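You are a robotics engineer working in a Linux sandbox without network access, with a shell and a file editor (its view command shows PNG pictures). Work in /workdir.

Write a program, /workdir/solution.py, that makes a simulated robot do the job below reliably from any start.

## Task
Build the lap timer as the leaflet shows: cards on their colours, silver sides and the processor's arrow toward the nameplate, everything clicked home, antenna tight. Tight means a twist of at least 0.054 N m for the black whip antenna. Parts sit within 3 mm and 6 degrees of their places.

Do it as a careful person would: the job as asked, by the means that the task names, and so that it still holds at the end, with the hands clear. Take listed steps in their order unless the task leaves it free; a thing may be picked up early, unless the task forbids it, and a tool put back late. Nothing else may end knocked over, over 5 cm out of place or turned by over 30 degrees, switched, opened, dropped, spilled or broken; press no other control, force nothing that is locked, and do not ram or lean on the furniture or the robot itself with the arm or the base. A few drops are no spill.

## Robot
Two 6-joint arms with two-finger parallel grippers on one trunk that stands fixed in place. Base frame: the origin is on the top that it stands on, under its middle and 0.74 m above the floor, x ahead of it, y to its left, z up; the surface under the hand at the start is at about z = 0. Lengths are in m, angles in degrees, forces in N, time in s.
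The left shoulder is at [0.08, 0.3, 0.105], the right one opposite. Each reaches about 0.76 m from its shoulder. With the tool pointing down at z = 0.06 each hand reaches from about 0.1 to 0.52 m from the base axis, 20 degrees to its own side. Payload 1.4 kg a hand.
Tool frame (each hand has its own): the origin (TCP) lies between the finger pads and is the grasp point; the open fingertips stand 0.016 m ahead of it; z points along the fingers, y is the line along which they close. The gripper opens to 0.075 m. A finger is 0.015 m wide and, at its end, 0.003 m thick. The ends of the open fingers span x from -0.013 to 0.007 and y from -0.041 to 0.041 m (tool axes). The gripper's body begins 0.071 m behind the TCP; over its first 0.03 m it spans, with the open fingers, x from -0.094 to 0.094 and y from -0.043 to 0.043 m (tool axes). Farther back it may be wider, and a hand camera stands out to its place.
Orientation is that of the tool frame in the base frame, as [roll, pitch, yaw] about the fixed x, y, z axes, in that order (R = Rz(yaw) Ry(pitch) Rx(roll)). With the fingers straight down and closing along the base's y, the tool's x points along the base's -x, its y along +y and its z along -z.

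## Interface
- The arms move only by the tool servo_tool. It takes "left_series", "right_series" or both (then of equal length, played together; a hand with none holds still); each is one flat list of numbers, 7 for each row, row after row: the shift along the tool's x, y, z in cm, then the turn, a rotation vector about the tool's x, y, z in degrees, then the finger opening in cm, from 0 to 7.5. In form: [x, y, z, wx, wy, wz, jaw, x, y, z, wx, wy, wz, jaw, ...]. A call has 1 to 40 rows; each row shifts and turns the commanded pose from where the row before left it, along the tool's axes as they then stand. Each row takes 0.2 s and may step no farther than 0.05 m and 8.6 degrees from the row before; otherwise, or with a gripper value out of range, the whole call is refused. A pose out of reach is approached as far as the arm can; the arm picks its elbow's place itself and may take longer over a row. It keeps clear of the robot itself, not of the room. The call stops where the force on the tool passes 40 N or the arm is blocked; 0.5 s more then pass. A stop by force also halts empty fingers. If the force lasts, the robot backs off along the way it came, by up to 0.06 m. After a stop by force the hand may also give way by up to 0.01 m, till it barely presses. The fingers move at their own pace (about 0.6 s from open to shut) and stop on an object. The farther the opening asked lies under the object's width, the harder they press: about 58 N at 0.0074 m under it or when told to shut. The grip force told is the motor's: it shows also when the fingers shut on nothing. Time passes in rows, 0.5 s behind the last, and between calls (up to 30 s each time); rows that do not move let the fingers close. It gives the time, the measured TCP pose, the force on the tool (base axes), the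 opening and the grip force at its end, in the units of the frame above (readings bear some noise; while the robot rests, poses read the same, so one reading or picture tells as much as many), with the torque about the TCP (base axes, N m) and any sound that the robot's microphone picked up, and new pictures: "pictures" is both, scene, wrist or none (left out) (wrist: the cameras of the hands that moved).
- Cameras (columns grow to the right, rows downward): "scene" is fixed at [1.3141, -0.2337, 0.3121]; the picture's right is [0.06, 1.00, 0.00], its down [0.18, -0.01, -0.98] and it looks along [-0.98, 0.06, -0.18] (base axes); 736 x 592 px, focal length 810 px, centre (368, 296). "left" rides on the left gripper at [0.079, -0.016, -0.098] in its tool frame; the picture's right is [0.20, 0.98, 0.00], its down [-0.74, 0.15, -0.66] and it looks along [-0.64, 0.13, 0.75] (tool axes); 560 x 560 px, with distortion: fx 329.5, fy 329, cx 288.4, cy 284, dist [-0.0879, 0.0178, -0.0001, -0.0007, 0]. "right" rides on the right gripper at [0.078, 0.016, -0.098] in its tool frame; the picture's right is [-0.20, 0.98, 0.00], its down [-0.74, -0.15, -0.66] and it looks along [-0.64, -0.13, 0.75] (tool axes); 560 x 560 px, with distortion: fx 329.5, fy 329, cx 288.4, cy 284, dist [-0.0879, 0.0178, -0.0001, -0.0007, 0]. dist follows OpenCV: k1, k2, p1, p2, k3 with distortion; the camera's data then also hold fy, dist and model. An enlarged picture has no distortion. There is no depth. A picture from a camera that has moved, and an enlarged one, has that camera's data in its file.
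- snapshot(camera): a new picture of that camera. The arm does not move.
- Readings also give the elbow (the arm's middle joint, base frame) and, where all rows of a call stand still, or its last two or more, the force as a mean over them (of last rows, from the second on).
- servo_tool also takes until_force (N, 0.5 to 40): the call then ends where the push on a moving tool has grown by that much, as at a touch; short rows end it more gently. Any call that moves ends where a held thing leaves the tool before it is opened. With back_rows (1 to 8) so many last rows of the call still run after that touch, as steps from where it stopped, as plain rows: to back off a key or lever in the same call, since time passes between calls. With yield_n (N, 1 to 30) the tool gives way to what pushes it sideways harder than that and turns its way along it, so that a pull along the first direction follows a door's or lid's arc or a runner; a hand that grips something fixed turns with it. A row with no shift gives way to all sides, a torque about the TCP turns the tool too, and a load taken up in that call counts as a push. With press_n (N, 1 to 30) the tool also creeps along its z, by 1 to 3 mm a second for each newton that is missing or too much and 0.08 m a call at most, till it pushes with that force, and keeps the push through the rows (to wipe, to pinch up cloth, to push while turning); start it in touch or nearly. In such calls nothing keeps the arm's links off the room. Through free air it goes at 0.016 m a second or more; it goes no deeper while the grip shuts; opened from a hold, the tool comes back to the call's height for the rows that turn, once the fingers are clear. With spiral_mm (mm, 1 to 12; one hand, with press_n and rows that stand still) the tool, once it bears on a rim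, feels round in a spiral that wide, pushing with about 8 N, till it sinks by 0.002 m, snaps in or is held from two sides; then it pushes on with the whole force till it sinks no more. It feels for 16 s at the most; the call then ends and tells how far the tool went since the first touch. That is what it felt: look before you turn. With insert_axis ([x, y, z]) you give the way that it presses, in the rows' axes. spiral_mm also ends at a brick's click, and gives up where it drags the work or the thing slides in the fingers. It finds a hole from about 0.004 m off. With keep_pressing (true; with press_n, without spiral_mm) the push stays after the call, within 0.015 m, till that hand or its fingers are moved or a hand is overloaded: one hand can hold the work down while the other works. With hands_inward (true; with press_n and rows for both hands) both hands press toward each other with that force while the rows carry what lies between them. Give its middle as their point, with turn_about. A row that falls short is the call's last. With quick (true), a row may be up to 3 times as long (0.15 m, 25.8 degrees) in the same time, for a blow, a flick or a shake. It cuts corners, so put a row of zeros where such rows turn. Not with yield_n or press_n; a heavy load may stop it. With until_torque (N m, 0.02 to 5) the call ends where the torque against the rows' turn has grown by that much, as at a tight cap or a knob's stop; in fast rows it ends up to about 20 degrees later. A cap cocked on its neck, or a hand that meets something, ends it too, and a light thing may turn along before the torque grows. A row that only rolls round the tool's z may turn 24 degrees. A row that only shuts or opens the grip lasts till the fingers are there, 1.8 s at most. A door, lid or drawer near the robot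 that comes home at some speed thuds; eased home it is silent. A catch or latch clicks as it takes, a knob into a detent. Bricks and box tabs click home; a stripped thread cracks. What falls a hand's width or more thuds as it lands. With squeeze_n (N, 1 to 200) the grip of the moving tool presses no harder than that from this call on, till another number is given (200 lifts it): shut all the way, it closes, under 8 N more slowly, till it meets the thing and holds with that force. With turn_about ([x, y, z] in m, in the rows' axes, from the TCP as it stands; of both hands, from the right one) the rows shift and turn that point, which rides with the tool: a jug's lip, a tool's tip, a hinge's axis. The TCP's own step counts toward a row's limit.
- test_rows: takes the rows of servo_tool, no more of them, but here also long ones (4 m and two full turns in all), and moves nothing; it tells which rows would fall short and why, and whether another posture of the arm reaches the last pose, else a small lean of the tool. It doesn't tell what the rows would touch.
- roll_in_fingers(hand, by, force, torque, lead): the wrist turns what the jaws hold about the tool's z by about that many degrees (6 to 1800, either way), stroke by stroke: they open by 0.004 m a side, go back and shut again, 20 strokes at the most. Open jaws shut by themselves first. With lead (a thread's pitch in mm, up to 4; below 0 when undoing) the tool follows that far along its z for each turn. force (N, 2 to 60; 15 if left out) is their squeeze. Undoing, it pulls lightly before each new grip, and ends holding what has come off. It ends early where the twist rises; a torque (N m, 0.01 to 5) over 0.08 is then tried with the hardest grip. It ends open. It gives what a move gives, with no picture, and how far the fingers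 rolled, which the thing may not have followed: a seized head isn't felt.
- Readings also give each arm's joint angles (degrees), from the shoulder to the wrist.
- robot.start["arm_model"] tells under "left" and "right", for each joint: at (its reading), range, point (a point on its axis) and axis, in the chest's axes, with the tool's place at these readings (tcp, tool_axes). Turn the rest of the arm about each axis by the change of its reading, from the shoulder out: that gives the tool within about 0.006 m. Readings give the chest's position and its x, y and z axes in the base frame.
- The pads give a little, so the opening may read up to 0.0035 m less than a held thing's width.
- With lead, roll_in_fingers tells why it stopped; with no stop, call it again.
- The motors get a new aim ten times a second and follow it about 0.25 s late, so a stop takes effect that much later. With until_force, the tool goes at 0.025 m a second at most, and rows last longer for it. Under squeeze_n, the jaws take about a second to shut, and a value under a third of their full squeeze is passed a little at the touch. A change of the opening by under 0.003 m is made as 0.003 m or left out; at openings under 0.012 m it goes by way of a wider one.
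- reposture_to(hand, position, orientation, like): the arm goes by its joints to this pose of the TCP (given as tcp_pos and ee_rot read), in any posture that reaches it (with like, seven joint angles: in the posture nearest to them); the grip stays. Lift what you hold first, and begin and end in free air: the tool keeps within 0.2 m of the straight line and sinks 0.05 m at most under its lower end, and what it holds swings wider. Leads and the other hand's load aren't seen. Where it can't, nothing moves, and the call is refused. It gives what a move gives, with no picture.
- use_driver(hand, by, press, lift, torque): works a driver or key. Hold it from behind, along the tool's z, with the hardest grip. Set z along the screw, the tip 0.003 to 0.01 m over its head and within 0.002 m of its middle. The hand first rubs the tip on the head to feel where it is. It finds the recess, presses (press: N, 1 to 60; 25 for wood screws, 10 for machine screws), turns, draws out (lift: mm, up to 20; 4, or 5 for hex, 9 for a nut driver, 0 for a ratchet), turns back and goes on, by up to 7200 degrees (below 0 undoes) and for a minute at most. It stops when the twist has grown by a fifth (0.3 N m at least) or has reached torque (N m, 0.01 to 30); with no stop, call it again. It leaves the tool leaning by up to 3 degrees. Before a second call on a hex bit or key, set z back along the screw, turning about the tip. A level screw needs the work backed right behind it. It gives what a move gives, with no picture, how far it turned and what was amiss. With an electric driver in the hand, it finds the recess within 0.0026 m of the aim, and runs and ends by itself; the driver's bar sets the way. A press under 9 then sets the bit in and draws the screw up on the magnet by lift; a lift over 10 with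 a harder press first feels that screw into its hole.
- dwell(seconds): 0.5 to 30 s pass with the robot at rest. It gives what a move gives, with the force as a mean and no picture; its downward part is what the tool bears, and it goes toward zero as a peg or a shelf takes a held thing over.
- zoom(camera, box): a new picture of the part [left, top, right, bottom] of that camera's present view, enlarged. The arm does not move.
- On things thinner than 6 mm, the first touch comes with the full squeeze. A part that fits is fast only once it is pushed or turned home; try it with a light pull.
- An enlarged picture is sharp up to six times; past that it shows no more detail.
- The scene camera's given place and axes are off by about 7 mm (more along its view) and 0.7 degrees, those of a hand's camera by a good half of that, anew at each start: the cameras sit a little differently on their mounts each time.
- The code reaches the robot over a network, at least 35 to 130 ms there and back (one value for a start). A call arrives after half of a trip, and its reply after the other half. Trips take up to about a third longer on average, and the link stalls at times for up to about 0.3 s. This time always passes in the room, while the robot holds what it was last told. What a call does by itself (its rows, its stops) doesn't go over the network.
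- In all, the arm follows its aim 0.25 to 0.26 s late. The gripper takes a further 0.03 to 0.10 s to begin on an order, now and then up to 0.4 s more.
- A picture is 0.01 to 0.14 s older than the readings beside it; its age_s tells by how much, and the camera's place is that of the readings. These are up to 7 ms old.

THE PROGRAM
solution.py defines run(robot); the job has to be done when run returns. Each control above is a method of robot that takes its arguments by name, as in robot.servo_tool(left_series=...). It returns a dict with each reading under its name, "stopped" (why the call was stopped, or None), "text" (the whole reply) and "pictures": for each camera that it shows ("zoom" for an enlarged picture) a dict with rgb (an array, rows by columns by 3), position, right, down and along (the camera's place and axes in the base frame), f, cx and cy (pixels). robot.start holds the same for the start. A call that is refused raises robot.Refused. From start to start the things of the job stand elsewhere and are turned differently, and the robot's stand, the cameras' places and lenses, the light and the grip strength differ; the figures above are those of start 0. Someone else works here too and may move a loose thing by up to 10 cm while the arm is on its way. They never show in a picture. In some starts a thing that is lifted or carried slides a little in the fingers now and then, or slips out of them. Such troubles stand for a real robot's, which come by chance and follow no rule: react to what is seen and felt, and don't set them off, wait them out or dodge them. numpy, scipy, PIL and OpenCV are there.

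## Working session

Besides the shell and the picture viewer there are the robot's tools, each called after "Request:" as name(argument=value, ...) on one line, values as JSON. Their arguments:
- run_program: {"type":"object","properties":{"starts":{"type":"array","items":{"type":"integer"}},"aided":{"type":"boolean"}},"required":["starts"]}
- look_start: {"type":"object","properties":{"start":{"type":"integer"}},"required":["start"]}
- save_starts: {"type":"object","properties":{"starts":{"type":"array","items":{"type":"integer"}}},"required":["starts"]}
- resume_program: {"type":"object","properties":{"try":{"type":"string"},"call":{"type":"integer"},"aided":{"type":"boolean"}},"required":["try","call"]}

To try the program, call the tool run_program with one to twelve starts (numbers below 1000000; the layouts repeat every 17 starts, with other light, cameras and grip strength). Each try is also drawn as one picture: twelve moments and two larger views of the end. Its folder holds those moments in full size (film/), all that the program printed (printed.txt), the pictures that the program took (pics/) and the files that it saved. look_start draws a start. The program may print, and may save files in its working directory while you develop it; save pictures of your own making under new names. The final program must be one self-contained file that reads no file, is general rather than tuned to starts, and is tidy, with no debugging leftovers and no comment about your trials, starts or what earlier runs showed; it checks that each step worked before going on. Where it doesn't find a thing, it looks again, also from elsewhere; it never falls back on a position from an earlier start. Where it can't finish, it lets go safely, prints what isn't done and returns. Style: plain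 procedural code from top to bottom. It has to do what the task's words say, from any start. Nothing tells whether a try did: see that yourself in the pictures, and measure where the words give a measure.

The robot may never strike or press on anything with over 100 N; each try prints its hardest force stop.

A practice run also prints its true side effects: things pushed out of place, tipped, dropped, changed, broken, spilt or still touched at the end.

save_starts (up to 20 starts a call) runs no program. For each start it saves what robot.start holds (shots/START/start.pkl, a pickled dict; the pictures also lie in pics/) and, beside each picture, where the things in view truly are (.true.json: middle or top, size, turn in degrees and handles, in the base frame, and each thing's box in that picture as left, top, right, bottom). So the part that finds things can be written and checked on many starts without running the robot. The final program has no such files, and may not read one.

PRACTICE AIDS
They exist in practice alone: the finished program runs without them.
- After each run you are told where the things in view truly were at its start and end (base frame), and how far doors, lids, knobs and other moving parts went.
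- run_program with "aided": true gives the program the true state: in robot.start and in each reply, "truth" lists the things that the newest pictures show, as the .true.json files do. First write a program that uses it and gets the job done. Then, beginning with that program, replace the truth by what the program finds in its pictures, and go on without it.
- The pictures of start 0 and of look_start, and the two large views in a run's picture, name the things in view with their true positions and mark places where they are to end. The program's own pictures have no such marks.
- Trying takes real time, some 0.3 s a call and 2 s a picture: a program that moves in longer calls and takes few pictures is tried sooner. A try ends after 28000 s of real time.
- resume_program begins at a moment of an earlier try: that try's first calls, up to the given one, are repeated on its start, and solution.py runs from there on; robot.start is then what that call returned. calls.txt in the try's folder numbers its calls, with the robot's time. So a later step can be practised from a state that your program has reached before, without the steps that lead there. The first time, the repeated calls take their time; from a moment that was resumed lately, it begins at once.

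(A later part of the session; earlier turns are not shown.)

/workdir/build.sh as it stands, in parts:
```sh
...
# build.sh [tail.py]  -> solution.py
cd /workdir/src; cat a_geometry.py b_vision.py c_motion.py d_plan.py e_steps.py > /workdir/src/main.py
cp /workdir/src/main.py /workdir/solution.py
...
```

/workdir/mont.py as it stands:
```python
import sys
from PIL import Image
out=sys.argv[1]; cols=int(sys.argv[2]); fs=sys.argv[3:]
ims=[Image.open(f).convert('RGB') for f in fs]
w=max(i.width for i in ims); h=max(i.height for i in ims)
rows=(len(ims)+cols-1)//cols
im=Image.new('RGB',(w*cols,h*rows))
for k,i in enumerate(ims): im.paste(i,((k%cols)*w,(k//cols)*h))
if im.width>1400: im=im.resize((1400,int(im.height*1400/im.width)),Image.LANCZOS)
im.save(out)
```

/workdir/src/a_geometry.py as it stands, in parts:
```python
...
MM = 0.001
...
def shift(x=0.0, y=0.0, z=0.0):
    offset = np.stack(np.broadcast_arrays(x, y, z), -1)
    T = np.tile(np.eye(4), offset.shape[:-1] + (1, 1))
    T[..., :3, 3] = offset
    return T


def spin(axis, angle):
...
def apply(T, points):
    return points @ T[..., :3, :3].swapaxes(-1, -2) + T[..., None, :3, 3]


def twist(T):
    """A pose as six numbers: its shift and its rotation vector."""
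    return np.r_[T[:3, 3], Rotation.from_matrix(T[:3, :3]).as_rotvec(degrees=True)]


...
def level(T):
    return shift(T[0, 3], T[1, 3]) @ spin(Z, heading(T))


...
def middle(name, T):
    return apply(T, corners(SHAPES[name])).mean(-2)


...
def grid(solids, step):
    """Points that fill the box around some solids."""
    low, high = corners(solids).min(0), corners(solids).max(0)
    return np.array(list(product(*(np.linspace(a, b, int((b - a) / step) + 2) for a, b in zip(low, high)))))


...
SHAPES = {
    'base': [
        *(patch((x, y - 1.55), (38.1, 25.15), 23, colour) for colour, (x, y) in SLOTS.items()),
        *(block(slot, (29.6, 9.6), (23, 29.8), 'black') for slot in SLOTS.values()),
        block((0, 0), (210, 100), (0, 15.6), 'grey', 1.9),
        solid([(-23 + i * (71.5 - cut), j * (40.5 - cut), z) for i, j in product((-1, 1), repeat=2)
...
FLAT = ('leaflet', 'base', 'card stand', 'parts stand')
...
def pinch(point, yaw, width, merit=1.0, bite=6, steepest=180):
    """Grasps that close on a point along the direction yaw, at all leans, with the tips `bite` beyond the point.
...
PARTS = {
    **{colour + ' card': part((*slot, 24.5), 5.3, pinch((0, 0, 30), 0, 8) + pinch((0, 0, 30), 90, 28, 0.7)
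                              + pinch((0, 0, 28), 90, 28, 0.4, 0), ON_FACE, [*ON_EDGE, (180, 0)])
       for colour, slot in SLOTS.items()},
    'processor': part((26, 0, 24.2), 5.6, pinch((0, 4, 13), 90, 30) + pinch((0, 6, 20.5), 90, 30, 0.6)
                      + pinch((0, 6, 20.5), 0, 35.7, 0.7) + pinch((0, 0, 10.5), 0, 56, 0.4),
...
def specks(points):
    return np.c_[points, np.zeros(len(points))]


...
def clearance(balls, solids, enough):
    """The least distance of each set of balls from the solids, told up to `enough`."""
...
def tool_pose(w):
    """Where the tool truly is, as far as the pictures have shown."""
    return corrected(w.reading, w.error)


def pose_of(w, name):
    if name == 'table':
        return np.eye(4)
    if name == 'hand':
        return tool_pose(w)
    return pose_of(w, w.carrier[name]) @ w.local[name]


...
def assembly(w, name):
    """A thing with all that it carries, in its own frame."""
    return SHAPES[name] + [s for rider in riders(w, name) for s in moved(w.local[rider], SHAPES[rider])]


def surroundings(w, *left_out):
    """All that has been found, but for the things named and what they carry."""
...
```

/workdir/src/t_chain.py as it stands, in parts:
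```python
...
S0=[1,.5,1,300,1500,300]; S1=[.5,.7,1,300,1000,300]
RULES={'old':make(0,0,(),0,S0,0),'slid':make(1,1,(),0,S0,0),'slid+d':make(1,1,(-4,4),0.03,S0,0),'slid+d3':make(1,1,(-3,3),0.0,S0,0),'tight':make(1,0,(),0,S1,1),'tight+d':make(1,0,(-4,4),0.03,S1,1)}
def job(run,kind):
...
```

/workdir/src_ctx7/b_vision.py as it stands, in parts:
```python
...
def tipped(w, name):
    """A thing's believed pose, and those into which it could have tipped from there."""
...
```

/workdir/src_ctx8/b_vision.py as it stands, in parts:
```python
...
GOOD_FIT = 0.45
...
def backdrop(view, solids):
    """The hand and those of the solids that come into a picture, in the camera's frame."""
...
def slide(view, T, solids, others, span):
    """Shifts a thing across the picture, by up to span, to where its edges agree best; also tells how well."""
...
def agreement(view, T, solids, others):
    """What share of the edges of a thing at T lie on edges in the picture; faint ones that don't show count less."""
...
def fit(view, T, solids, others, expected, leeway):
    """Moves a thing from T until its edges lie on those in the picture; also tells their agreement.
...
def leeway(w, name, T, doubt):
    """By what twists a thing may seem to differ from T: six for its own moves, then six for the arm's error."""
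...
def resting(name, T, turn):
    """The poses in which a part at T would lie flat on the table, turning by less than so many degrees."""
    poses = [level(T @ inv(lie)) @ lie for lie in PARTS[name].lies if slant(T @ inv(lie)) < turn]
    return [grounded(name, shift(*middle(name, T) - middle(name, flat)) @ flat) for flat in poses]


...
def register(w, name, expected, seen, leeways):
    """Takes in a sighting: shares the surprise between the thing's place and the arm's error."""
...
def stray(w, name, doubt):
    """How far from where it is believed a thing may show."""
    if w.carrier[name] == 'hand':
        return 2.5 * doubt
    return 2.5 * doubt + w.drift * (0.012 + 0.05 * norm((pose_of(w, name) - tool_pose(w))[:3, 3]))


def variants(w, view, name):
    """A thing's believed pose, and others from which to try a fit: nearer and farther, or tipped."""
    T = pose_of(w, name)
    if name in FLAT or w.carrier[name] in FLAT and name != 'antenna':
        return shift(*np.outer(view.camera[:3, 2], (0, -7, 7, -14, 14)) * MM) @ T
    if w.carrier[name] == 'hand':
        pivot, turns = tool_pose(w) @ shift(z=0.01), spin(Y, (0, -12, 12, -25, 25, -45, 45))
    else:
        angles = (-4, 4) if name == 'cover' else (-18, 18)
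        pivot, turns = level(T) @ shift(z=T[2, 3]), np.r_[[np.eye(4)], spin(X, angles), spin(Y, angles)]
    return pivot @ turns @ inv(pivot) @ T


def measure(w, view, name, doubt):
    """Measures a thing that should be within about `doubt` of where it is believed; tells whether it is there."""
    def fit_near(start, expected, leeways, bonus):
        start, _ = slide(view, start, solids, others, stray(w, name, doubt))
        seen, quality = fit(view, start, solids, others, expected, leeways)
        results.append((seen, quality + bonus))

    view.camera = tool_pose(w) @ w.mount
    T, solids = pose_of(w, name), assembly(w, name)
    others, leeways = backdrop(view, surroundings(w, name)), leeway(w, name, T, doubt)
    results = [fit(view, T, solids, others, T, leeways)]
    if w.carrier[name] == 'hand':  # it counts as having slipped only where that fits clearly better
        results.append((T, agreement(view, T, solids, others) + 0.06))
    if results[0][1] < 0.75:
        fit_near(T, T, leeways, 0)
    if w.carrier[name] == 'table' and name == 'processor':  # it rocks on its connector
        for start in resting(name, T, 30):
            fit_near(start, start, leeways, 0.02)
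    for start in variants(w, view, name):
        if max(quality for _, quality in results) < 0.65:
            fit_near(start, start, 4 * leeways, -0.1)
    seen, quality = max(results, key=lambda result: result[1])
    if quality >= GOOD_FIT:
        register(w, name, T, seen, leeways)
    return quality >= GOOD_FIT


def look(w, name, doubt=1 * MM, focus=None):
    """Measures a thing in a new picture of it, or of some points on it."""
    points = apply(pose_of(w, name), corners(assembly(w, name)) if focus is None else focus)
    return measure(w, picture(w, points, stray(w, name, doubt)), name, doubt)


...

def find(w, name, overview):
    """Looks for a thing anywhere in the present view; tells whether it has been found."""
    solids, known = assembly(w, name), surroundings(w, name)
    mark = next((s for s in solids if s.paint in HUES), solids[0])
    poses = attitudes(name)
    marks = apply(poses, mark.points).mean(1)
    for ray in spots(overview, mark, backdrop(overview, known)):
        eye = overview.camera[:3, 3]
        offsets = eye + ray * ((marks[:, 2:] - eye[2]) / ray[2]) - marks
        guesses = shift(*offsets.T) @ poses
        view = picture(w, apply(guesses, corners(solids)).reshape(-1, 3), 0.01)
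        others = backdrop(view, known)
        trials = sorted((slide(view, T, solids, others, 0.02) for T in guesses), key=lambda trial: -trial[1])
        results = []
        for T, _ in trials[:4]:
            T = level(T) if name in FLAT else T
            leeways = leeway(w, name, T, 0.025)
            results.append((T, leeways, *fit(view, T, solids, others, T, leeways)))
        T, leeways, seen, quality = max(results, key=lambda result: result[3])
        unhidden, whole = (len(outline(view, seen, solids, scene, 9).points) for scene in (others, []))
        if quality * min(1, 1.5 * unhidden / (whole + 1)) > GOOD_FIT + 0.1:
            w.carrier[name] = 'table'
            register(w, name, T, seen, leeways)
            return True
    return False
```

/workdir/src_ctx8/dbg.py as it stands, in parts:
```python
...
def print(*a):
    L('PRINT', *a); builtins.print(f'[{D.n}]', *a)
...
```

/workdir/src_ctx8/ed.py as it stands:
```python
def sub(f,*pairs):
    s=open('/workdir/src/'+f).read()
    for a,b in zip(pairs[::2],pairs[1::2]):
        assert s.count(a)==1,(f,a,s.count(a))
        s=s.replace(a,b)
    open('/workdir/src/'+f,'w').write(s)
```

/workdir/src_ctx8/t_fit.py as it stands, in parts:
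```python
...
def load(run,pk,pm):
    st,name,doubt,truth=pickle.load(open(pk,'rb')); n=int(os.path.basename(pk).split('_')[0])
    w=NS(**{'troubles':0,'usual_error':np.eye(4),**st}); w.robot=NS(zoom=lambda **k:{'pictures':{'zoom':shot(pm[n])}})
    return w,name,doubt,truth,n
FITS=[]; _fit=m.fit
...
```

```bash
cd /workdir/src; ls /tmp/chain_* | head -50; python3 t_chain.py wide; python3 - <<'E'
import pickle,numpy as np
np.set_printoptions(precision=1,suppress=True,linewidth=200)
for s in pickle.load(open('/tmp/chain_wide_032_start55.pkl','rb')):
    print(s['n'],s['name'],*(f"{k} {s['R'][k][0]:.2f} {s['R'][k][1]}" for k in ('old','slid+d3')))
E
```

```text
/tmp/chain_wide_032_start55.pkl
/tmp/chain_wide_032_start56.pkl
/tmp/chain_wide_032_start59.pkl
/tmp/chain_wide_034_start64.pkl
/tmp/chain_wide_034_start76.pkl
/tmp/chain_wide_034_start81.pkl
('card', 28, '55') 26
   old      rms [ 0.45  5.95  4.58 28.26] xy>1.5: 11 >2.5: 11 q 0.75
   slid     rms [ 0.48  3.29  2.37 14.96] xy>1.5: 3 >2.5: 3 q 0.70
   slid+d   rms [ 0.47  3.3   2.36 14.95] xy>1.5: 3 >2.5: 3 q 0.70
   slid+d3  rms [ 0.6   3.38  2.51 14.97] xy>1.5: 5 >2.5: 4 q 0.72
   tight    rms [0.47 2.4  1.15 9.71] xy>1.5: 1 >2.5: 1 q 0.68
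   tight+d  rms [0.46 2.52 1.42 9.72] xy>1.5: 5 >2.5: 1 q 0.69
('card', 28, '56') 6
   old      rms [0.75 0.51 0.6  0.79] xy>1.5: 0 >2.5: 0 q 0.82
   slid     rms [0.75 0.51 0.6  0.79] xy>1.5: 0 >2.5: 0 q 0.82
   slid+d   rms [0.75 0.51 0.6  0.79] xy>1.5: 0 >2.5: 0 q 0.82
   slid+d3  rms [0.76 0.43 0.5  0.91] xy>1.5: 0 >2.5: 0 q 0.83
   tight    rms [0.7  0.57 0.71 0.92] xy>1.5: 0 >2.5: 0 q 0.80
   tight+d  rms [0.7  0.57 0.71 0.92] xy>1.5: 0 >2.5: 0 q 0.80
('card', 28, '59') 8
   old      rms [0.37 1.5  1.43 4.29] xy>1.5: 4 >2.5: 0 q 0.70
   slid     rms [0.39 0.82 0.39 0.27] xy>1.5: 0 >2.5: 0 q 0.71
   slid+d   rms [0.39 0.82 0.39 0.27] xy>1.5: 0 >2.5: 0 q 0.71
   slid+d3  rms [0.4  1.05 0.37 0.26] xy>1.5: 0 >2.5: 0 q 0.72
   tight    rms [0.47 0.8  0.38 0.35] xy>1.5: 0 >2.5: 0 q 0.74
   tight+d  rms [0.47 0.8  0.38 0.35] xy>1.5: 0 >2.5: 0 q 0.74
('card', 28, '64') 90
   old      rms [0.6  1.08 1.63 1.65] xy>1.5: 17 >2.5: 5 q 0.76
   slid     rms [0.62 0.93 1.67 0.72] xy>1.5: 14 >2.5: 3 q 0.74
   slid+d   rms [0.65 0.92 1.83 0.71] xy>1.5: 17 >2.5: 3 q 0.75
   slid+d3  rms [0.57 0.72 1.26 0.95] xy>1.5: 6 >2.5: 1 q 0.76
   tight    rms [0.54 1.06 1.13 1.89] xy>1.5: 16 >2.5: 3 q 0.76
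   tight+d  rms [0.64 0.97 1.79 0.85] xy>1.5: 20 >2.5: 2 q 0.75
('card', 28, '76') 6
   old      rms [0.54 0.28 0.44 0.35] xy>1.5: 0 >2.5: 0 q 0.70
   slid     rms [0.54 0.28 0.44 0.35] xy>1.5: 0 >2.5: 0 q 0.70
   slid+d   rms [0.54 0.28 0.44 0.35] xy>1.5: 0 >2.5: 0 q 0.70
   slid+d3  rms [0.65 0.94 1.13 0.69] xy>1.5: 1 >2.5: 0 q 0.70
   tight    rms [0.54 0.28 0.43 0.34] xy>1.5: 0 >2.5: 0 q 0.70
   tight+d  rms [0.54 0.28 0.43 0.34] xy>1.5: 0 >2.5: 0 q 0.70
('card', 28, '81') 56
   old      rms [1.99 3.56 1.04 7.83] xy>1.5: 22 >2.5: 9 q 0.76
   slid     rms [2.05 4.1  0.74 8.27] xy>1.5: 30 >2.5: 10 q 0.77
   slid+d   rms [2.01 4.11 1.49 8.3 ] xy>1.5: 21 >2.5: 10 q 0.77
   slid+d3  rms [1.1  1.25 1.45 3.24] xy>1.5: 20 >2.5: 6 q 0.79
   tight    rms [ 1.93  4.98  1.33 10.1 ] xy>1.5: 27 >2.5: 14 q 0.76
   tight+d  rms [ 1.92  4.94  1.77 10.05] xy>1.5: 24 >2.5: 14 q 0.76
92 red card old 0.83 [nan nan nan nan] slid+d3 0.83 [nan nan nan nan]
97 red card old 0.81 [-0.1  0.3  1.9  2. ] slid+d3 0.81 [-0.1  0.3  1.9  2. ]
99 red card old 0.74 [-0.2  0.6  0.6  2.5] slid+d3 0.74 [-0.2  0.6  0.6  2.5]
101 red card old 0.75 [-0.5  0.1  1.4  2.5] slid+d3 0.75 [-0.5  0.1  1.4  2.5]
103 red card old 0.76 [-0.8  0.6  1.3  2.2] slid+d3 0.76 [-0.8  0.6  1.3  2.2]
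105 red card old 0.72 [0.  0.1 0.8 2.1] slid+d3 0.72 [ 0.   0.7 -0.7 -0.3]
107 red card old 0.74 [-0.6  0.3  1.2  2.1] slid+d3 0.76 [-0.6  0.9 -0.3 -0.3]
109 red card old 0.76 [-0.7  0.2  1.3  2. ] slid+d3 0.85 [-0.7  0.7 -0.2 -0.3]
111 red card old 0.76 [-0.1  0.6  1.3  2. ] slid+d3 0.75 [-0.1  1.1 -0.2 -0.3]
135 blue card old 0.79 [nan nan nan nan] slid+d3 0.85 [nan nan nan nan]
141 blue card old 0.79 [-0.2  0.3  1.2  0.4] slid+d3 0.78 [-0.2  0.9 -0.2 -0.3]
143 blue card old 0.70 [-0.3  0.6  1.3  1.8] slid+d3 0.73 [-0.3  1.2 -0.1 -0. ]
145 blue card old 0.74 [-0.6  0.5  0.8  1.6] slid+d3 0.73 [-0.6  1.1 -0.6  0.1]
147 blue card old 0.75 [-0.4  0.1  1.3  2.1] slid+d3 0.70 [-0.4  0.7 -0.1 -0.3]
149 blue card old 0.75 [0.2 0.6 0.9 2. ] slid+d3 0.70 [ 0.2  1.2 -0.5 -0.3]
151 blue card old 0.72 [-0.8  0.4  1.4 -2.4] slid+d3 0.63 [-0.7  1.1 -0.3 -1. ]
153 blue card old 0.78 [-0.9 -0.3  1.5 -3.2] slid+d3 0.72 [-0.9  0.4 -0.2 -0.2]
155 blue card old 0.75 [-0.  -0.4  1.5 -4.4] slid+d3 0.73 [-0.1 -0.7  0.9 -1.3]
157 blue card old 0.75 [-0.6 -0.2  1.4 -4.3] slid+d3 0.76 [-0.6 -0.5  0.7 -0.5]
181 yellow card old 0.83 [nan nan nan nan] slid+d3 0.83 [nan nan nan nan]
186 yellow card old 0.82 [ 0.1  0.4  1.  -3.3] slid+d3 0.82 [ 0.1  0.4  1.  -3.3]
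188 yellow card old 0.71 [-0.7 -0.1  1.3 -3.7] slid+d3 0.71 [-0.7 -0.1  1.3 -3.7]
190 yellow card old 0.67 [-0.2  0.3  1.3 -2.2] slid+d3 0.67 [-0.2  0.3  1.3 -2.2]
192 yellow card old 0.64 [-0.3  0.1  1.4 -2.2] slid+d3 0.64 [-0.3  0.1  1.4 -2.2]
194 yellow card old 0.64 [-0.5 -0.1  2.  -2.5] slid+d3 0.64 [-0.5 -0.1  2.  -2.5]
196 yellow card old 0.64 [ 0.5  9.7  6.6 43.8] slid+d3 0.64 [ 0.5  9.7  6.6 43.8]
198 yellow card old 0.80 [ 0.5  9.8  6.6 43.8] slid+d3 0.80 [ 0.5  9.8  6.6 43.8]
200 yellow card old 0.82 [-0.2  9.2  6.7 44. ] slid+d3 0.82 [-0.2  9.2  6.7 44. ]
226 green card old 0.81 [nan nan nan nan] slid+d3 0.83 [nan nan nan nan]
232 green card old 0.76 [ 0.2  8.9  6.7 41.2] slid+d3 0.80 [-0.3 -0.1 -0.2 -0.6]
234 green card old 0.81 [-0.1  9.6  6.7 42.6] slid+d3 0.65 [-0.5  0.6 -0.3  0.1]
236 green card old 0.80 [ 0.3  9.1  6.5 43. ] slid+d3 0.63 [-0.1  0.2 -0.5 -0.3]
238 green card old 0.80 [-0.5  9.4  7.1 42.9] slid+d3 0.71 [-1.2 -0.8  1.4 -1.4]
240 green card old 0.80 [ 0.5  9.2  7.1 42.9] slid+d3 0.78 [-0.3 -1.   1.4 -1.4]
242 green card old 0.79 [ 0.   8.5  7.3 43. ] slid+d3 0.78 [-0.8 -1.7  1.6 -1.4]
244 green card old 0.79 [ 0.5  9.   7.2 43.1] slid+d3 0.74 [-0.2 -1.2  1.5 -1.6]
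246 green card old 0.81 [-0.2  8.1  7.  46.1] slid+d3 0.63 [-1.7 -2.9  2.9 -0.5]
```

```bash
cd /workdir/runs/034_start64; cat printed.txt | head -40; grep -n "find blue\|PRINT" log.txt | head -60
```

```text
[114] red card: the red card has missed the mouth of its socket
[143] red card: the red card is not where it was
[265] The red card is home.
[310] blue card: cannot line the blue card up
[338] blue card: cannot line the blue card up
[362] blue card: the blue card has not gone in
[391] blue card: cannot line the blue card up
[418] blue card: the blue card has not clicked
[461] blue card: the blue card is not where it was
[485] blue card: the fingers have not closed on the blue card as they should
[497] blue card: the blue card is not where it was
[521] blue card: the fingers have not closed on the blue card as they should
[532] blue card: the fingers have not closed on the blue card as they should
[541] blue card: the blue card is not where it was
[574] blue card: the base is not where it was
[586] while withdrawing: the card stand is not where it was
[595] while withdrawing: the card stand is not where it was
[602] Not done: blue card, yellow card, green card, processor, cover, log stick, antenna
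calls 602 cpu 95
135:PRINT red card: the red card has missed the mouth of its socket
181:PRINT red card: the red card is not where it was
360:PRINT The red card is home.
428:PRINT blue card: cannot line the blue card up
474:PRINT blue card: cannot line the blue card up
513:PRINT blue card: the blue card has not gone in
560:PRINT blue card: cannot line the blue card up
601:PRINT blue card: the blue card has not clicked
663:PRINT blue card: the blue card is not where it was
677:  #472 find blue card q 0.00 0.72 0.00 0.00 FOUND (309,-125,1 h21 s6) | err [-118.7   73.3    9.7] yaw -175.8 tilt 6.4/105
697:PRINT blue card: the fingers have not closed on the blue card as they should
717:PRINT blue card: the blue card is not where it was
731:  #508 find blue card q 0.00 0.00 0.71 0.00 FOUND (309,-125,1 h21 s6) | err [-118.9   73.5    9.9] yaw -175.7 tilt 5.8/105
751:PRINT blue card: the fingers have not closed on the blue card as they should
771:PRINT blue card: the fingers have not closed on the blue card as they should
788:PRINT blue card: the blue card is not where it was
801:  #551 find blue card q 0.71 0.77 0.00 0.00 FOUND (311,-124,-2 h-159 s4) | err [-116.9   74.4    7. ] yaw 4.2 tilt 4.4/105
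836:PRINT blue card: the base is not where it was
856:  PRINT while withdrawing: the card stand is not where it was
872:  PRINT while withdrawing: the card stand is not where it was
883:PRINT Not done: blue card, yellow card, green card, processor, cover, log stick, antenna
```

```bash
cd /workdir/runs/034_start64; ls v0472* v0551* v04[2-6]*blue*; python3 /workdir/mont.py /workdir/pics/m.png 3 v0472* v0551_fblue* $(ls v04[3-6]*blue* | tail -4); sed -n 601,680p log.txt | cut -c1-220
```

```text
v0424_bluecard.jpg
v0426_bluecard2.jpg
v0428_bluecard2.jpg
v0430_bluecard2.jpg
v0432_bluecard2.jpg
v0435_bluecard2.jpg
v0440_bluecard.jpg
v0441_bluecard.jpg
v0447_bluecard.jpg
v0449_bluecard.jpg
v0451_bluecard.jpg
v0453_bluecard.jpg
v0455_bluecard.jpg
v0456_bluecard.jpg
v0458_bluecard.jpg
v0460_bluecard.jpg
v0461_bluecard.jpg
v0472_fbluecard.jpg
v0551_fbluecard.jpg
PRINT blue card: the blue card has not clicked
>back_off  
  #419 t441 5r [  2.1   0.5 -19.9   0.    0.    0. ] j0  -> (322,-132,67 h113 s175) g27.0 F[-2.4 -0.4 -0.5] Mz0.08 sl27  
>move_part ('blue card', False) @419
  >plan_move blue card 
    grasp [-0.   0.7 37.9] lean 6 z[ 0.  -1.1 -9.9] w28 -> card stand (75,0,7 h180 s0)
  >put blue card 
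    >travel (418,-173,102 h108 s174) 
      #420 t444 5r [-42.6 -44.6 -89.3  -5.2  -2.1   3.4] j0  -> (294,-195,145 h109 s174) g27.0 F[ 0.   1.  -1.1] Mz-0.08 sl13  
      #421 t446 9r [-23.7 125.9  49.2   4.9   1.3   0.2] j0  -> (421,-173,105 h109 s176) g27.0 F[-9.1 -0.8 -3.6] Mz0.03 sl12  
      #422 t447 2r [-0.4  0.4  4.1  0.3  0.4 -0.1] j0  -> (422,-175,102 h109 s176) g27.0 F[-1.  -0.2 -0.6] Mz0.01 sl12  
    #423 look card stand d5 dr1.00 q 0.84 OK [-0.7 -1.7 -0.4 -0.1  0.1  0.1] | err [-2.1  0.8 -0.7] yaw 1.2 tilt 0.0/0
    #424 look blue card d2 dr0.15 q 0.77 OK [ 0. -0.  0.  0.  0. -0.] | inbase est [-104.5   92.7   83.7] true [-105.8   89.9   83. ] yaw -3.9/-4.0 tilt 0.4/16
    #425 t449 4r [-1.6 -2.  23.6  0.4  0.1 -0.3] j0  -> (421,-175,77 h109 s176) g27.0 F[0.9 0.8 1.8] Mz-0.03 sl17  
    #426 look card stand d1 dr0.26 q 0.82 OK [ 0.1  0.2  0.3 -0.2 -0.1  0. ] | err [-2.1  0.9 -0.7] yaw 1.2 tilt 0.0/0
    #426 look blue card d2 dr0.15 q 0.74 0.74 OK [ 0.  0. -0.  0.  0.  0.] | inbase est [-103.5   92.5   58.2] true [-104.9   89.5   58. ] yaw -3.5/-4.0 tilt 0.3/16
    #427 t450 3r [-0.9 -1.1 14.9  0.1 -0.3  0. ] j0  -> (420,-175,63 h109 s176) g27.0 F[ 2.4 -0.3  0.9] Mz-0.01 sl21  
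    #428 look card stand d1 dr0.21 q 0.85 OK [ 0.   0.3 -0.  -0.  -0.   0.1] | err [-2.2  1.  -0.7] yaw 1.3 tilt 0.0/0
    #428 look blue card d2 dr0.15 q 0.75 OK [-0.  0.  0. -0.  0.  0.] | inbase est [-102.7   92.4   44.7] true [-103.9   89.2   45. ] yaw -3.5/-4.0 tilt 0.4/16
    #429 t451 2r [-0.1 -0.2  6.4  0.2 -0.3  0. ] j0  -> (420,-174,58 h109 s176) g27.0 F[ 0.5 -0.6  0. ] Mz-0.02 sl21  
    #430 look card stand d1 dr0.18 q 0.88 OK [-0.2  1.1  0.1 -0.   0.   0.2] | err [-2.4  1.5 -0.7] yaw 1.4 tilt 0.0/0
    #430 look blue card d2 dr0.15 q 0.78 OK [ 0.  0. -0. -0.  0. -0.] | inbase est [-102.7   92.5   39.6] true [-103.6   90.1   40. ] yaw -3.4/-4.0 tilt 0.1/16
    #431 t452 2r [ 1.1 -0.3  2.3 -0.1 -0.  -0.1] j0  -> (419,-173,55 h109 s176) g27.0 F[-0.1 -0.3  0.4] Mz-0.01 sl22  
    #432 look card stand d1 dr0.17 q 0.89 OK [ 0.  -0.3 -0.3 -0.   0.  -0. ] | err [-2.4  1.4 -0.7] yaw 1.4 tilt 0.0/0
    #432 look blue card d2 dr0.15 q 0.76 OK [ 0.  0.  0.  0.  0. -0.] | inbase est [-102.    91.6   36.5] true [-102.7   89.7   37. ] yaw -3.3/-4.0 tilt 0.1/16
    #433 t455 6r [-0.8  0.4 14.5 -0.1 -0.1 -0. ] j0  -> (420,-173,44 h109 s176) g27.0 F[ 1.1 -0.6  2.4] Mz0.00 sl24  
    #434 t456 2r [ 0.3 -0.  -3.7  0.   0.   0. ] j0  -> (419,-173,44 h109 s176) g27.0 F[-0.2 -0.5  0.6] Mz0.00 sl24  
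    #435 look card stand d1 dr0.20 q 0.81 OK [ 0.2  0.5  0.3 -0.  -0.   0. ] | err [-2.4  1.6 -0.7] yaw 1.4 tilt 0.0/0
    #435 look blue card d2 dr0.15 q 0.75 0.76 OK [ 0.  0.  0. -0.  0. -0.] | inbase est [-102.7   91.5   25.5] true [-103.9   89.2   26. ] yaw -3.3/-4.0 tilt 0.1/16
    >let_go  
      #436 t457 1r [0. 0. 0. 0. 0. 0.] j41  -> (420,-173,43 h109 s176) g40.9 F[2.1 0.6 0.4] Mz0.03 sl25  
      #437 t458 4r [ -0.7   0.  -18.    0.    0.   -0. ] j41  -> (418,-174,58 h109 s176) g40.9 F[-6.  -2.  -2.1] Mz0.01 sl21  
      #438 t459 3r [  0.4  -0.2 -24.    0.   -0.   -0. ] j41  -> (420,-175,81 h109 s176) g40.9 F[-0.3  0.3 -1.5] Mz-0.06 sl16  
    #439 look card stand d5 dr0.32 q 0.76 OK [-0.4 -1.8  0.   0.1 -0.  -0.2] | err [-2.2 -0.2 -0.7] yaw 1.2 tilt 0.0/0
    #440 look blue card d2 dr0.15 q 0.43 0.43 0.43 0.43 0.31 0.43 0.32 FAIL [ 0.  0.  0. -0. -0.  0.] | err [-9.9 26.2 16. ] yaw 1.2 tilt 0.0/105
    #441 look blue card d6 dr0.15 q 0.41 0.50 0.48 0.47 0.50 0.44 0.52 OK [-0.4  3.6 19.2 -4.6 -0.7 -0.4] | err [-8.1 22.5 34.8] yaw 0.8 tilt 4.7/105
>move_part ('blue card', True) @441
  >plan_move blue card 
    grasp [-0.  -2.6 39.7] lean 15 z[ 0.   2.6 -9.7] w28 -> base (-24,19,24 h0 s0)
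  >grip blue card 
    >travel (418,-169,110 h108 s170) 
      #442 t461 2r [  2.4   1.2 -37.4  -5.9  -0.9  -0.4] j44  -> (421,-175,120 h110 s174) g44.1 F[7.2 2.3 3. ] Mz-0.03 sl15  
      #443 t462 3r [  4.5   1.7 -27.2  -0.2 -15.5   0.7] j44  -> (420,-171,147 h107 s167) g44.1 F[4.4 0.5 0.8] Mz0.10 sl9  
      #444 t464 2r [ 9.4 -0.8 36.6  6.1 -0.  -1.3] j44  -> (420,-170,112 h109 s168) g44.1 F[0.3 0.2 1.5] Mz0.04 sl9  
      #445 t464 2r [0.8 1.2 3.3 0.5 0.1 0.2] j44  -> (420,-170,109 h109 s168) g44.1 F[-0.6 -0.6  0.6] Mz0.02 sl8  
    #446 look card stand d5 dr1.00 q 0.74 0.74 OK [ 0.6  1.1  0.5 -0.1  0.1  0.1] | err [-2.   0.4 -0.7] yaw 1.3 tilt 0.0/0
    #447 look blue card d2 dr0.15 q 0.49 0.49 0.48 0.47 0.45 0.47 0.41 OK [-0.3 -0.2  0.8 -1.2 -0.4 -0.4] | err [-7.7 23.  35.4] yaw 0.6 tilt 6.0/105
    #448 t466 3r [ 0.7  1.2 21.   0.6  1.1  0.1] j44  -> (422,-173,88 h109 s168) g44.1 F[-2.5 -0.8 -0.3] Mz-0.04 sl12  
    #449 look blue card d1 dr0.25 q 0.32 0.36 0.48 0.46 0.53 0.46 0.48 FAIL [ 0. -0.  0.  0.  0. -0.] | err [-7.7 23.  35.4] yaw 0.6 tilt 6.0/105
    #450 look card stand d5 dr0.25 q 0.72 0.72 OK [-0.5 -1.3 -0.1 -0.   0.  -0.2] | err [-2.  -0.8 -0.7] yaw 1.1 tilt 0.0/0
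    #451 look blue card d2 dr0.15 q 0.33 0.50 0.49 0.47 0.49 0.47 0.47 OK [-0.6  0.  -2.8  1.9 -0.5 -0.4] | err [-7.7 22.3 33.4] yaw 0.0 tilt 4.3/105
    >close_in blue card 
      #452 t469 5r [ 2.   0.5 24.6  0.6 -1.6  0.4] j44  -> (423,-175,65 h108 s168) g44.1 F[2.3 0.9 1.1] Mz0.01 sl17  
      #453 look blue card d1 dr0.25 q 0.29 0.39 0.47 0.49 0.48 0.46 0.49 FAIL [ 0. -0.  0.  0. -0.  0.] | err [-7.7 22.3 33.4] yaw 0.0 tilt 4.3/105
      #454 look card stand d5 dr0.25 q 0.72 0.72 OK [-0.7 -0.1  1.  -0.1  0.   0. ] | err [-2.6 -1.  -0.7] yaw 1.1 tilt 0.0/0
      #455 look blue card d2 dr0.15 q 0.28 0.29 0.47 0.48 0.30 0.47 0.32 FAIL [ 0. -0. -0.  0.  0. -0.] | err [-8.3 22.1 33.4] yaw 0.0 tilt 4.3/105
      #456 look blue card d6 dr0.15 q 0.29 0.49 0.49 0.46 0.47 0.47 0.41 OK [ -0.3   0.8 -14.8   3.4  -0.9  -1. ] | err [-8.4 23.4 19. ] yaw -0.9 tilt 2.7/105
      #457 t472 3r [ 4.9  0.5 15.2  1.2 -4.4  0.8] j44  -> (423,-176,49 h108 s163) g44.1 F[-0.2 -0.7 -0.3] Mz0.01 sl17  
      #458 look blue card d1 dr0.30 q 0.23 0.26 0.36 0.35 0.29 0.36 0.32 FAIL [-0. -0.  0. -0.  0. -0.] | err [-8.4 23.4 19. ] yaw -0.9 tilt 2.7/105
      #459 look card stand d5 dr0.30 q 0.75 0.75 OK [ 0.1  1.   1.  -0.2 -0.   0.3] | err [-2.9  0.1 -0.7] yaw 1.4 tilt 0.0/0
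      #460 look blue card d2 dr0.15 q 0.22 0.23 0.30 0.38 0.33 0.37 0.44 FAIL [-0.  0.  0.  0.  0.  0.] | err [-8.8 24.8 19. ] yaw -0.7 tilt 2.7/105
      #461 look blue card d6 dr0.15 q 0.31 0.30 0.25 0.28 0.30 0.24 0.33 FAIL [ 0. -0.  0. -0.  0.  0.] | err [-8.8 24.8 19. ] yaw -0.7 tilt 2.7/105
PRINT blue card: the blue card is not where it was
>back_off  
  >let_go  
    #462 t474 1r [0. 0. 0. 0. 0. 0.] j44  -> (423,-176,49 h108 s163) g44.1 F[0.6 0.  1.1] Mz-0.01 sl17  
    #463 t475 4r [ -0.7   0.1 -18.   -0.    0.    0. ] j44  -> (422,-170,64 h108 s163) g44.1 F[-2.5 -0.5  0.2] Mz0.01 sl13  
    #464 t476 3r [ -4.   -0.6 -23.5  -0.    0.    0. ] j44  -> (422,-166,88 h108 s163) g44.1 F[-1.1 -1.2 -1. ] Mz0.00 sl8  
>search  @464
  >travel (277,-175,230 h-150 s158) 
    #465 t478 2r [-11.2  -1.3 -36.7  -5.7   0.5   1.7] j0  -> (421,-166,124 h106 s163) g0.0 F[1.2 0.2 0.2] Mz-0.02 sl8  
    #466 t482 16r [  77.6  -73.2 -139.7  -24.9   -2.2 -100.4] j0  -> (284,-176,235 h-150 s158) g0.0 F[0.5 1.  1.3] Mz-0.08 sl9  
    #467 t482 2r [ 1.5  0.6  0.  -0.2  0.2 -0.5] j0  -> (282,-178,234 h-149 s158) g0.0 F[0.9 0.4 0.9] Mz0.00 sl9  
  #468 look card stand d4 dr1.00 q 0.71 0.71 OK [ 0.6  2.  -2.4  0.1  0.  -0.1] | err [-2.9  0.7 -0.7] yaw 1.3 tilt 0.0/0
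  #469 look base d4 dr0.15 q 0.83 OK [ 1.2  0.2 -1.4  0.   0.1 -0.1] | err [-3.7 -0.5 -0.1] yaw 0.7 tilt 0.0/0
  #470 look leaflet d4 dr0.15 q 0.60 0.60 0.61 0.61 0.61 0.60 0.61 OK [-3.6  3.3  1.1  0.1 -0.1 -0.5] | err [-10.8   4.7  -0.5] yaw 1.2 tilt 0.0/0
  #472 find blue card q 0.00 0.72 0.00 0.00 FOUND (309,-125,1 h21 s6) | err [-118.7   73.3    9.7] yaw -175.8 tilt 6.4/105
>move_part ('blue card', True) @472
  >plan_move blue card 
    grasp [ 0.   4.1 43.5] lean 15 z[-0.  -2.6 -9.7] w28 -> base (-24,19,24 h0 s0)
```

View /workdir/pics/m.png

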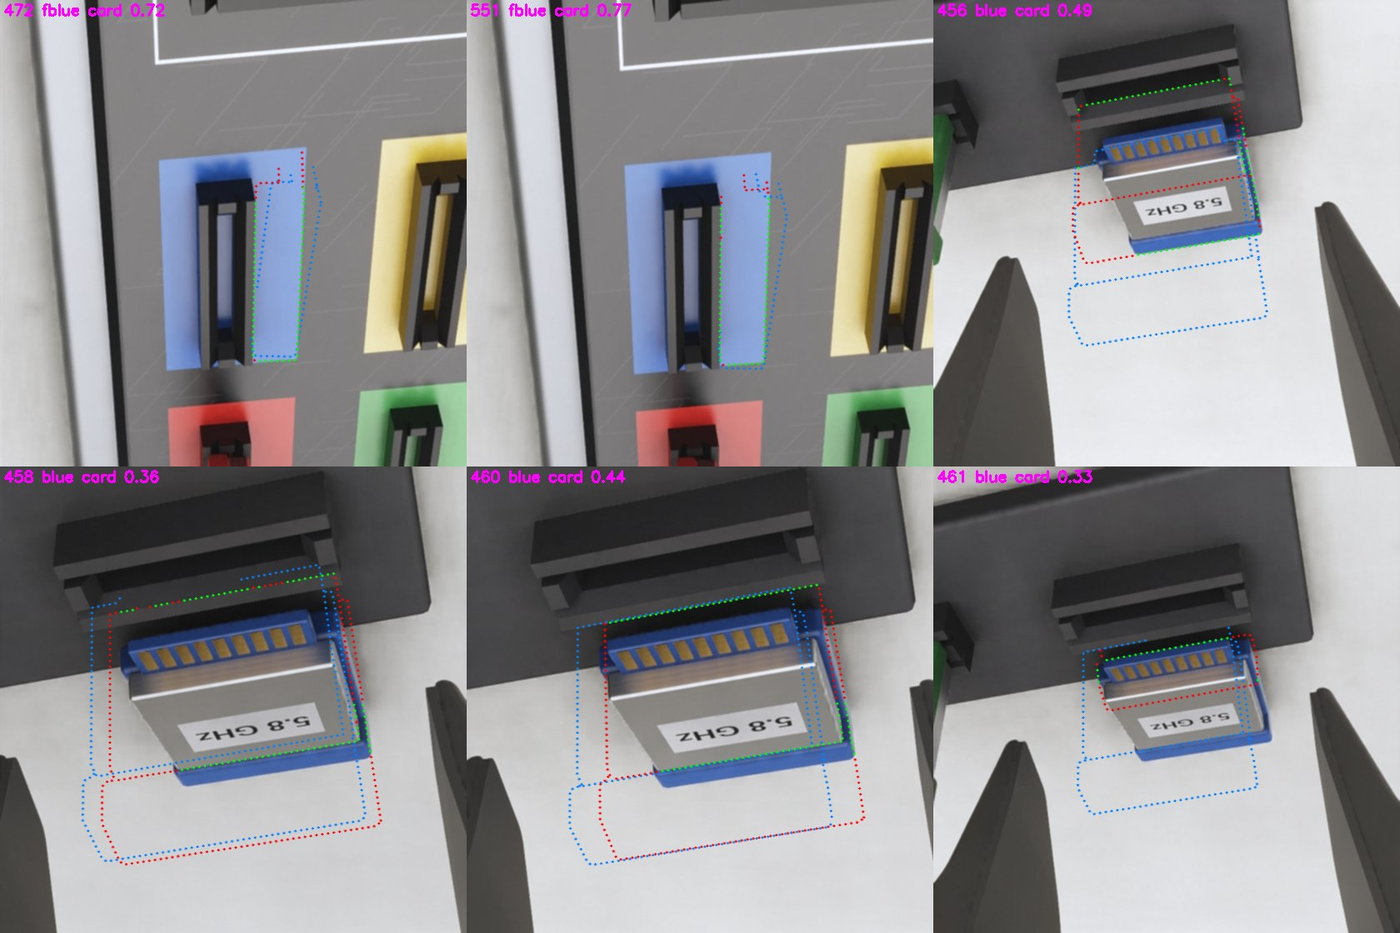

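```bash
cd /workdir/src; cp -r /workdir/src /workdir/src_ctx9; cat fitall.sh t_cmp.py; PYTHONPATH=. python3 - <<'E'
from ed import sub
old=open('b_vision.py').read()
i=old.index('def variants('); j=old.index('def look(w, name')
new='''def variants(w, view, name):
    """A thing's believed pose, and others from which to try a fit: nearer and farther, or tipped."""
    T = pose_of(w, name)
    if name in FLAT or w.carrier[name] in FLAT and name != 'antenna':
        return shift(*np.outer(view.camera[:3, 2], (0, -7, 7, -14, 14)) * MM) @ T
    if w.carrier[name] == 'hand':
        pivot, turns = tool_pose(w) @ shift(z=0.01), spin(Y, (0, -12, 12, -25, 25, -45, 45))
    else:
        angles = (-4, 4) if name == 'cover' else (-18, 18)
        pivot, turns = level(T) @ shift(z=T[2, 3]), np.r_[[np.eye(4)], spin(X, angles), spin(Y, angles)]
    return pivot @ turns @ inv(pivot) @ T


def measure(w, view, name, doubt):
    """Measures a thing that should be within about `doubt` of where it is believed; tells whether it is there."""
    def note(seen, quality, bonus=0.0):
        if carrier not in FLAT or norm(middle(name, seen) - middle(name, T)) < 0.012:
            swing = norm(twist(inv(T) @ seen)[3:]) * (carrier == 'hand')
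            results.append((quality + bonus - 0.004 * swing, quality + bonus, seen))

    def fit_near(start, expected, leeways, bonus=0.0):
        start, _ = slide(view, start, solids, others, stray(w, name, doubt))
        note(*fit(view, start, solids, others, start if expected is None else expected, leeways), bonus)

    def best():
        return max(results, key=lambda result: result[0])

    view.camera = tool_pose(w) @ w.mount
    T, solids, carrier = pose_of(w, name), assembly(w, name), w.carrier[name]
    others, leeways, results = backdrop(view, surroundings(w, name)), leeway(w, name, T, doubt), [(0, 0, T)]
    note(*fit(view, T, solids, others, T, leeways))
    if carrier == 'hand':  # it counts as having slipped only where that fits clearly better
        note(T, agreement(view, T, solids, others), 0.06)
        sight = middle(name, T) - view.camera[:3, 3]
        for depth in (0, -3 * MM, 3 * MM):
            if best()[0] < 0.9:
                fit_near(shift(*sight / norm(sight) * depth) @ T, None, leeways)
    elif best()[0] < 0.75:
        fit_near(T, T, leeways)
    if carrier == 'table' and name == 'processor':  # it rocks on its connector
        for start in resting(name, T, 30):
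            fit_near(start, start, leeways, 0.02)
    for start in variants(w, view, name):
        if best()[0] < 0.65:
            fit_near(start, start, 4 * leeways, -0.1)
    _, quality, seen = best()
    if quality >= GOOD_FIT:
        register(w, name, T, seen, leeways)
    return quality >= GOOD_FIT


'''
open('b_vision.py','w').write(old[:i]+new+old[j:])
sub('b_vision.py','''def find(w, name, overview):''','''def buried(name, T, solids):
    """Whether a part at T would lie largely within some solids."""
    return (clearance(specks(apply(T, grid(SHAPES[name], 0.005)))[:, None], solids, MM) < 0).mean() > 0.4


def find(w, name, overview):''',
'''        if quality * min(1, 1.5 * unhidden / (whole + 1)) > GOOD_FIT + 0.1:
''','''        quality *= min(1, 1.5 * unhidden / (whole + 1))
        if quality > GOOD_FIT + 0.1 and not (name in PARTS and buried(name, seen, known)):
''')
sub('a_geometry.py',"pinch((0, 0, 30), 90, 28, 0.7)","pinch((0, 0, 30), 90, 28, 0.6)")
E
cd ..; ./build.sh src/dbg.py 2>&1 | tail -3; cat build.sh
```

```text
#!/bin/bash
# fitall.sh tag run...
cd /workdir/src; t=$1; shift; rm -f /tmp/fit_${t}_*; printf '%s\n' "$@" | OMP_NUM_THREADS=1 xargs -P2 -I{} python3 t_fit.py all /tmp/fit_${t}_{}.pkl {}
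import sys,pickle,glob,numpy as np
np.set_printoptions(precision=1,suppress=True,linewidth=200)
def L(t): return {(r.run,r.n,r.name):r for f in glob.glob(f'/tmp/fit_{t}_*.pkl') for r in pickle.load(open(f,'rb'))}
A,B=L(sys.argv[1]),L(sys.argv[2]); ks=sorted(set(A)&set(B))
cls=lambda r:(r.name.split()[-1] if 'stand' not in r.name else 'stand',r.carrier.split()[-1])
import warnings; warnings.simplefilter('ignore')
for c in sorted({cls(A[k]) for k in ks}):
    kk=[k for k in ks if cls(A[k])==c]
    print(c,len(kk),*(f"| fail {sum(not X[k].ok for k in kk)} q {np.mean([X[k].q for k in kk]):.2f} e{np.nanmean(np.abs([X[k].e for k in kk]),0)}" for X in (A,B)))
n=0
for k in ks:
    a,b=A[k],B[k]
    if a.ok!=b.ok or np.abs(a.d-b.d).max()>float(sys.argv[3]):
        n+=1
        if n<40: print(k[0][4:],k[1],k[2][:6],a.carrier[:5],f'{a.q:.2f}',a.d,a.e[3].round(),'|',f'{b.q:.2f}',b.d,b.e[3].round())
print(n)
cat: /workdir/src/src/dbg.py: No such file or directory
1541 /workdir/solution.py
#!/bin/bash
# build.sh [tail.py]  -> solution.py
cd /workdir/src; cat a_geometry.py b_vision.py c_motion.py d_plan.py e_steps.py > /workdir/src/main.py
cp /workdir/src/main.py /workdir/solution.py
for t in "$@"; do cat /workdir/src/$t >> /workdir/solution.py; done
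python3 -c "import ast;ast.parse(open('/workdir/solution.py').read())"; wc -l /workdir/solution.py
```

```bash
cd /workdir; ./build.sh dbg.py; cd src; python3 - <<'E'
s=open('t_chain.py').read()
s=s.replace("RULES={'old'","def real(w,view,name,doubt,first):\n    F.FITS.clear(); m.measure(w,view,name,doubt); return max(f[-1] for f in F.FITS)\nRULES={'new':real}\nR0={'old'")
open('t_chain.py','w').write(s)
E
export OMP_NUM_THREADS=1; time (printf '%s\n' 032_start55 032_start56 032_start59 034_start64 034_start76 034_start81 | timeout 550 xargs -P2 -I{} python3 t_chain.py {} wide); python3 t_chain.py wide
```

```text
1692 /workdir/solution.py
('card', 28, '55') 33
   new      rms [0.52 0.71 1.15 1.83] xy>1.5: 1 >2.5: 0 q 0.68
('card', 28, '56') 6
   new      rms [0.76 0.43 0.5  0.91] xy>1.5: 0 >2.5: 0 q 0.79
('card', 28, '59') 8
   new      rms [0.4  1.05 0.37 0.26] xy>1.5: 0 >2.5: 0 q 0.68
('card', 28, '64') 90
   new      rms [0.57 0.72 1.26 0.89] xy>1.5: 6 >2.5: 1 q 0.70
('card', 28, '76') 6
   new      rms [0.54 0.28 0.44 0.35] xy>1.5: 0 >2.5: 0 q 0.66
('card', 28, '81') 59
   new      rms [1.04 1.28 1.28 3.03] xy>1.5: 22 >2.5: 5 q 0.73
real	0m44.912s
user	1m24.769s
sys	0m0.805s
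```

```bash
cd /workdir/src; python3 - <<'E'
import pickle,numpy as np
np.set_printoptions(precision=1,suppress=True,linewidth=200)
for s in pickle.load(open('/tmp/chain_wide_034_start81.pkl','rb')):
    print(s['n'],s['name'][:3],int(s['first']),f"{s['R']['new'][0]:.2f} {s['R']['new'][1]}",end=' ; ')
E
```

```text
117 red 1 0.77 [0.8 4.7 1.6 3.9] ; 123 red 0 0.72 [ 0.3  0.9  1.7 -2.3] ; 125 red 0 0.80 [-0.2  1.5 -0.3 -0.8] ; 127 red 0 0.83 [ 0.   1.4 -0.6 -0.8] ; 129 red 0 0.79 [ 0.8  1.3 -0.7 -0.3] ; 131 red 0 0.79 [ 0.5  1.3 -0.9 -0.5] ; 133 red 0 0.79 [ 0.5  1.3 -0.6 -0.5] ; 135 red 0 0.74 [-0.   1.2 -0.6  0.3] ; 161 blu 1 0.78 [nan nan nan nan] ; 168 blu 0 0.78 [ 0.7  0.8 -1.1  0.2] ; 170 blu 0 0.78 [ 0.9  1.  -0.7  0. ] ; 172 blu 0 0.77 [ 0.6  0.9 -1.4  0.2] ; 174 blu 0 0.78 [ 0.5  1.5 -1.4 -0.6] ; 176 blu 0 0.75 [ 0.7  0.9 -1.4 -0.6] ; 178 blu 0 0.75 [ 0.4  1.1 -0.9 -0.5] ; 180 blu 0 0.68 [ 0.6  0.8 -0.8  0.3] ; 204 yel 1 0.69 [ 0.6  0.2 -0.9  0.6] ; 211 yel 0 0.71 [-0.3  0.9 -0.9 -0.3] ; 213 yel 0 0.63 [-0.3  1.6 -0.8 -0.2] ; 215 yel 0 0.59 [-0.1  1.  -0.6  0.4] ; 217 yel 0 0.57 [-0.3  0.8 -0.4  0.6] ; 219 yel 0 0.60 [ 0.   0.9 -0.6  0. ] ; 221 yel 0 0.68 [-0.8  1.3 -0.6 -2.6] ; 236 yel 0 0.81 [-0.   1.2 -0.7 -2.2] ; 238 yel 0 0.70 [-0.4  1.5 -1.5 -2.6] ; 240 yel 0 0.67 [-0.7  1.2 -1.3 -2.4] ; 242 yel 0 0.73 [-0.5 -0.4  1.6 -1.4] ; 244 yel 0 0.61 [-0.9 -1.   2.  -1.5] ; 246 yel 0 0.70 [-1.4  0.2  1.7 -4. ] ; 248 yel 0 0.65 [-0.6  0.3  2.3 -4. ] ; 264 yel 0 0.74 [ 1.6 -0.5  0.5 -4.8] ; 266 yel 0 0.69 [ 2.1 -0.2  0.5 -4.9] ; 268 yel 0 0.74 [ 2.4 -0.3 -0.9 -1.4] ; 270 yel 0 0.75 [ 1.9 -0.2 -0.2 -0.6] ; 272 yel 0 0.73 [ 2.4 -0.6 -0.2 -0.5] ; 275 yel 0 0.75 [ 2.3 -1.2 -1.  -0.4] ; 300 yel 1 0.83 [nan nan nan nan] ; 305 yel 0 0.82 [nan nan nan nan] ; 327 yel 1 0.78 [nan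 nan nan nan] ; 332 yel 0 0.75 [2.1 2.4 1.  0.1] ; 334 yel 0 0.85 [ 1.6 -0.6  0.3 10.3] ; 336 yel 0 0.78 [0.9 0.6 3.4 7.3] ; 338 yel 0 0.74 [1.1 0.9 3.  7.4] ; 340 yel 0 0.77 [1.2 0.6 3.2 7.8] ; 342 yel 0 0.75 [1.1 0.5 3.  7.9] ; 345 yel 0 0.77 [1.3 1.2 3.2 7.8] ; 364 yel 1 0.73 [0.5 2.2 0.1 0.6] ; 371 yel 0 0.71 [-0.1 -0.7 -0.5  0.3] ; 373 yel 0 0.67 [ 0.3 -0.6 -0.9  0.8] ; 375 yel 0 0.68 [ 0.4  0.  -0.4 -0.3] ; 377 yel 0 0.78 [ 0.5  0.1 -0.4  0.5] ; 379 yel 0 0.80 [-0.   0.  -0.3  0.5] ; 381 yel 0 0.79 [ 0.  -0.2 -0.3  0.5] ; 383 yel 0 0.73 [ 0.1 -0.4 -0.9 -0.8] ; 385 yel 0 0.77 [-0.1 -0.5 -0.7 -0.8] ; 407 gre 1 0.76 [ 3.3 -1.7 -0.2  0.4] ; 414 gre 0 0.85 [ 0.9  1.  -0.5 -0. ] ; 416 gre 0 0.77 [ 0.3  2.1 -0.5  0.4] ; 418 gre 0 0.65 [ 0.2  1.7 -0.   0.2] ; 420 gre 0 0.73 [-0.1  1.6 -0.1  0.1] ; 422 gre 0 0.62 [-0.1  1.5 -0.6  0.1] ; 424 gre 0 0.65 [-0.1  1.7 -0.2  0.9] ; 426 gre 0 0.69 [-0.4  2.   0.3  0.9] ; 
```

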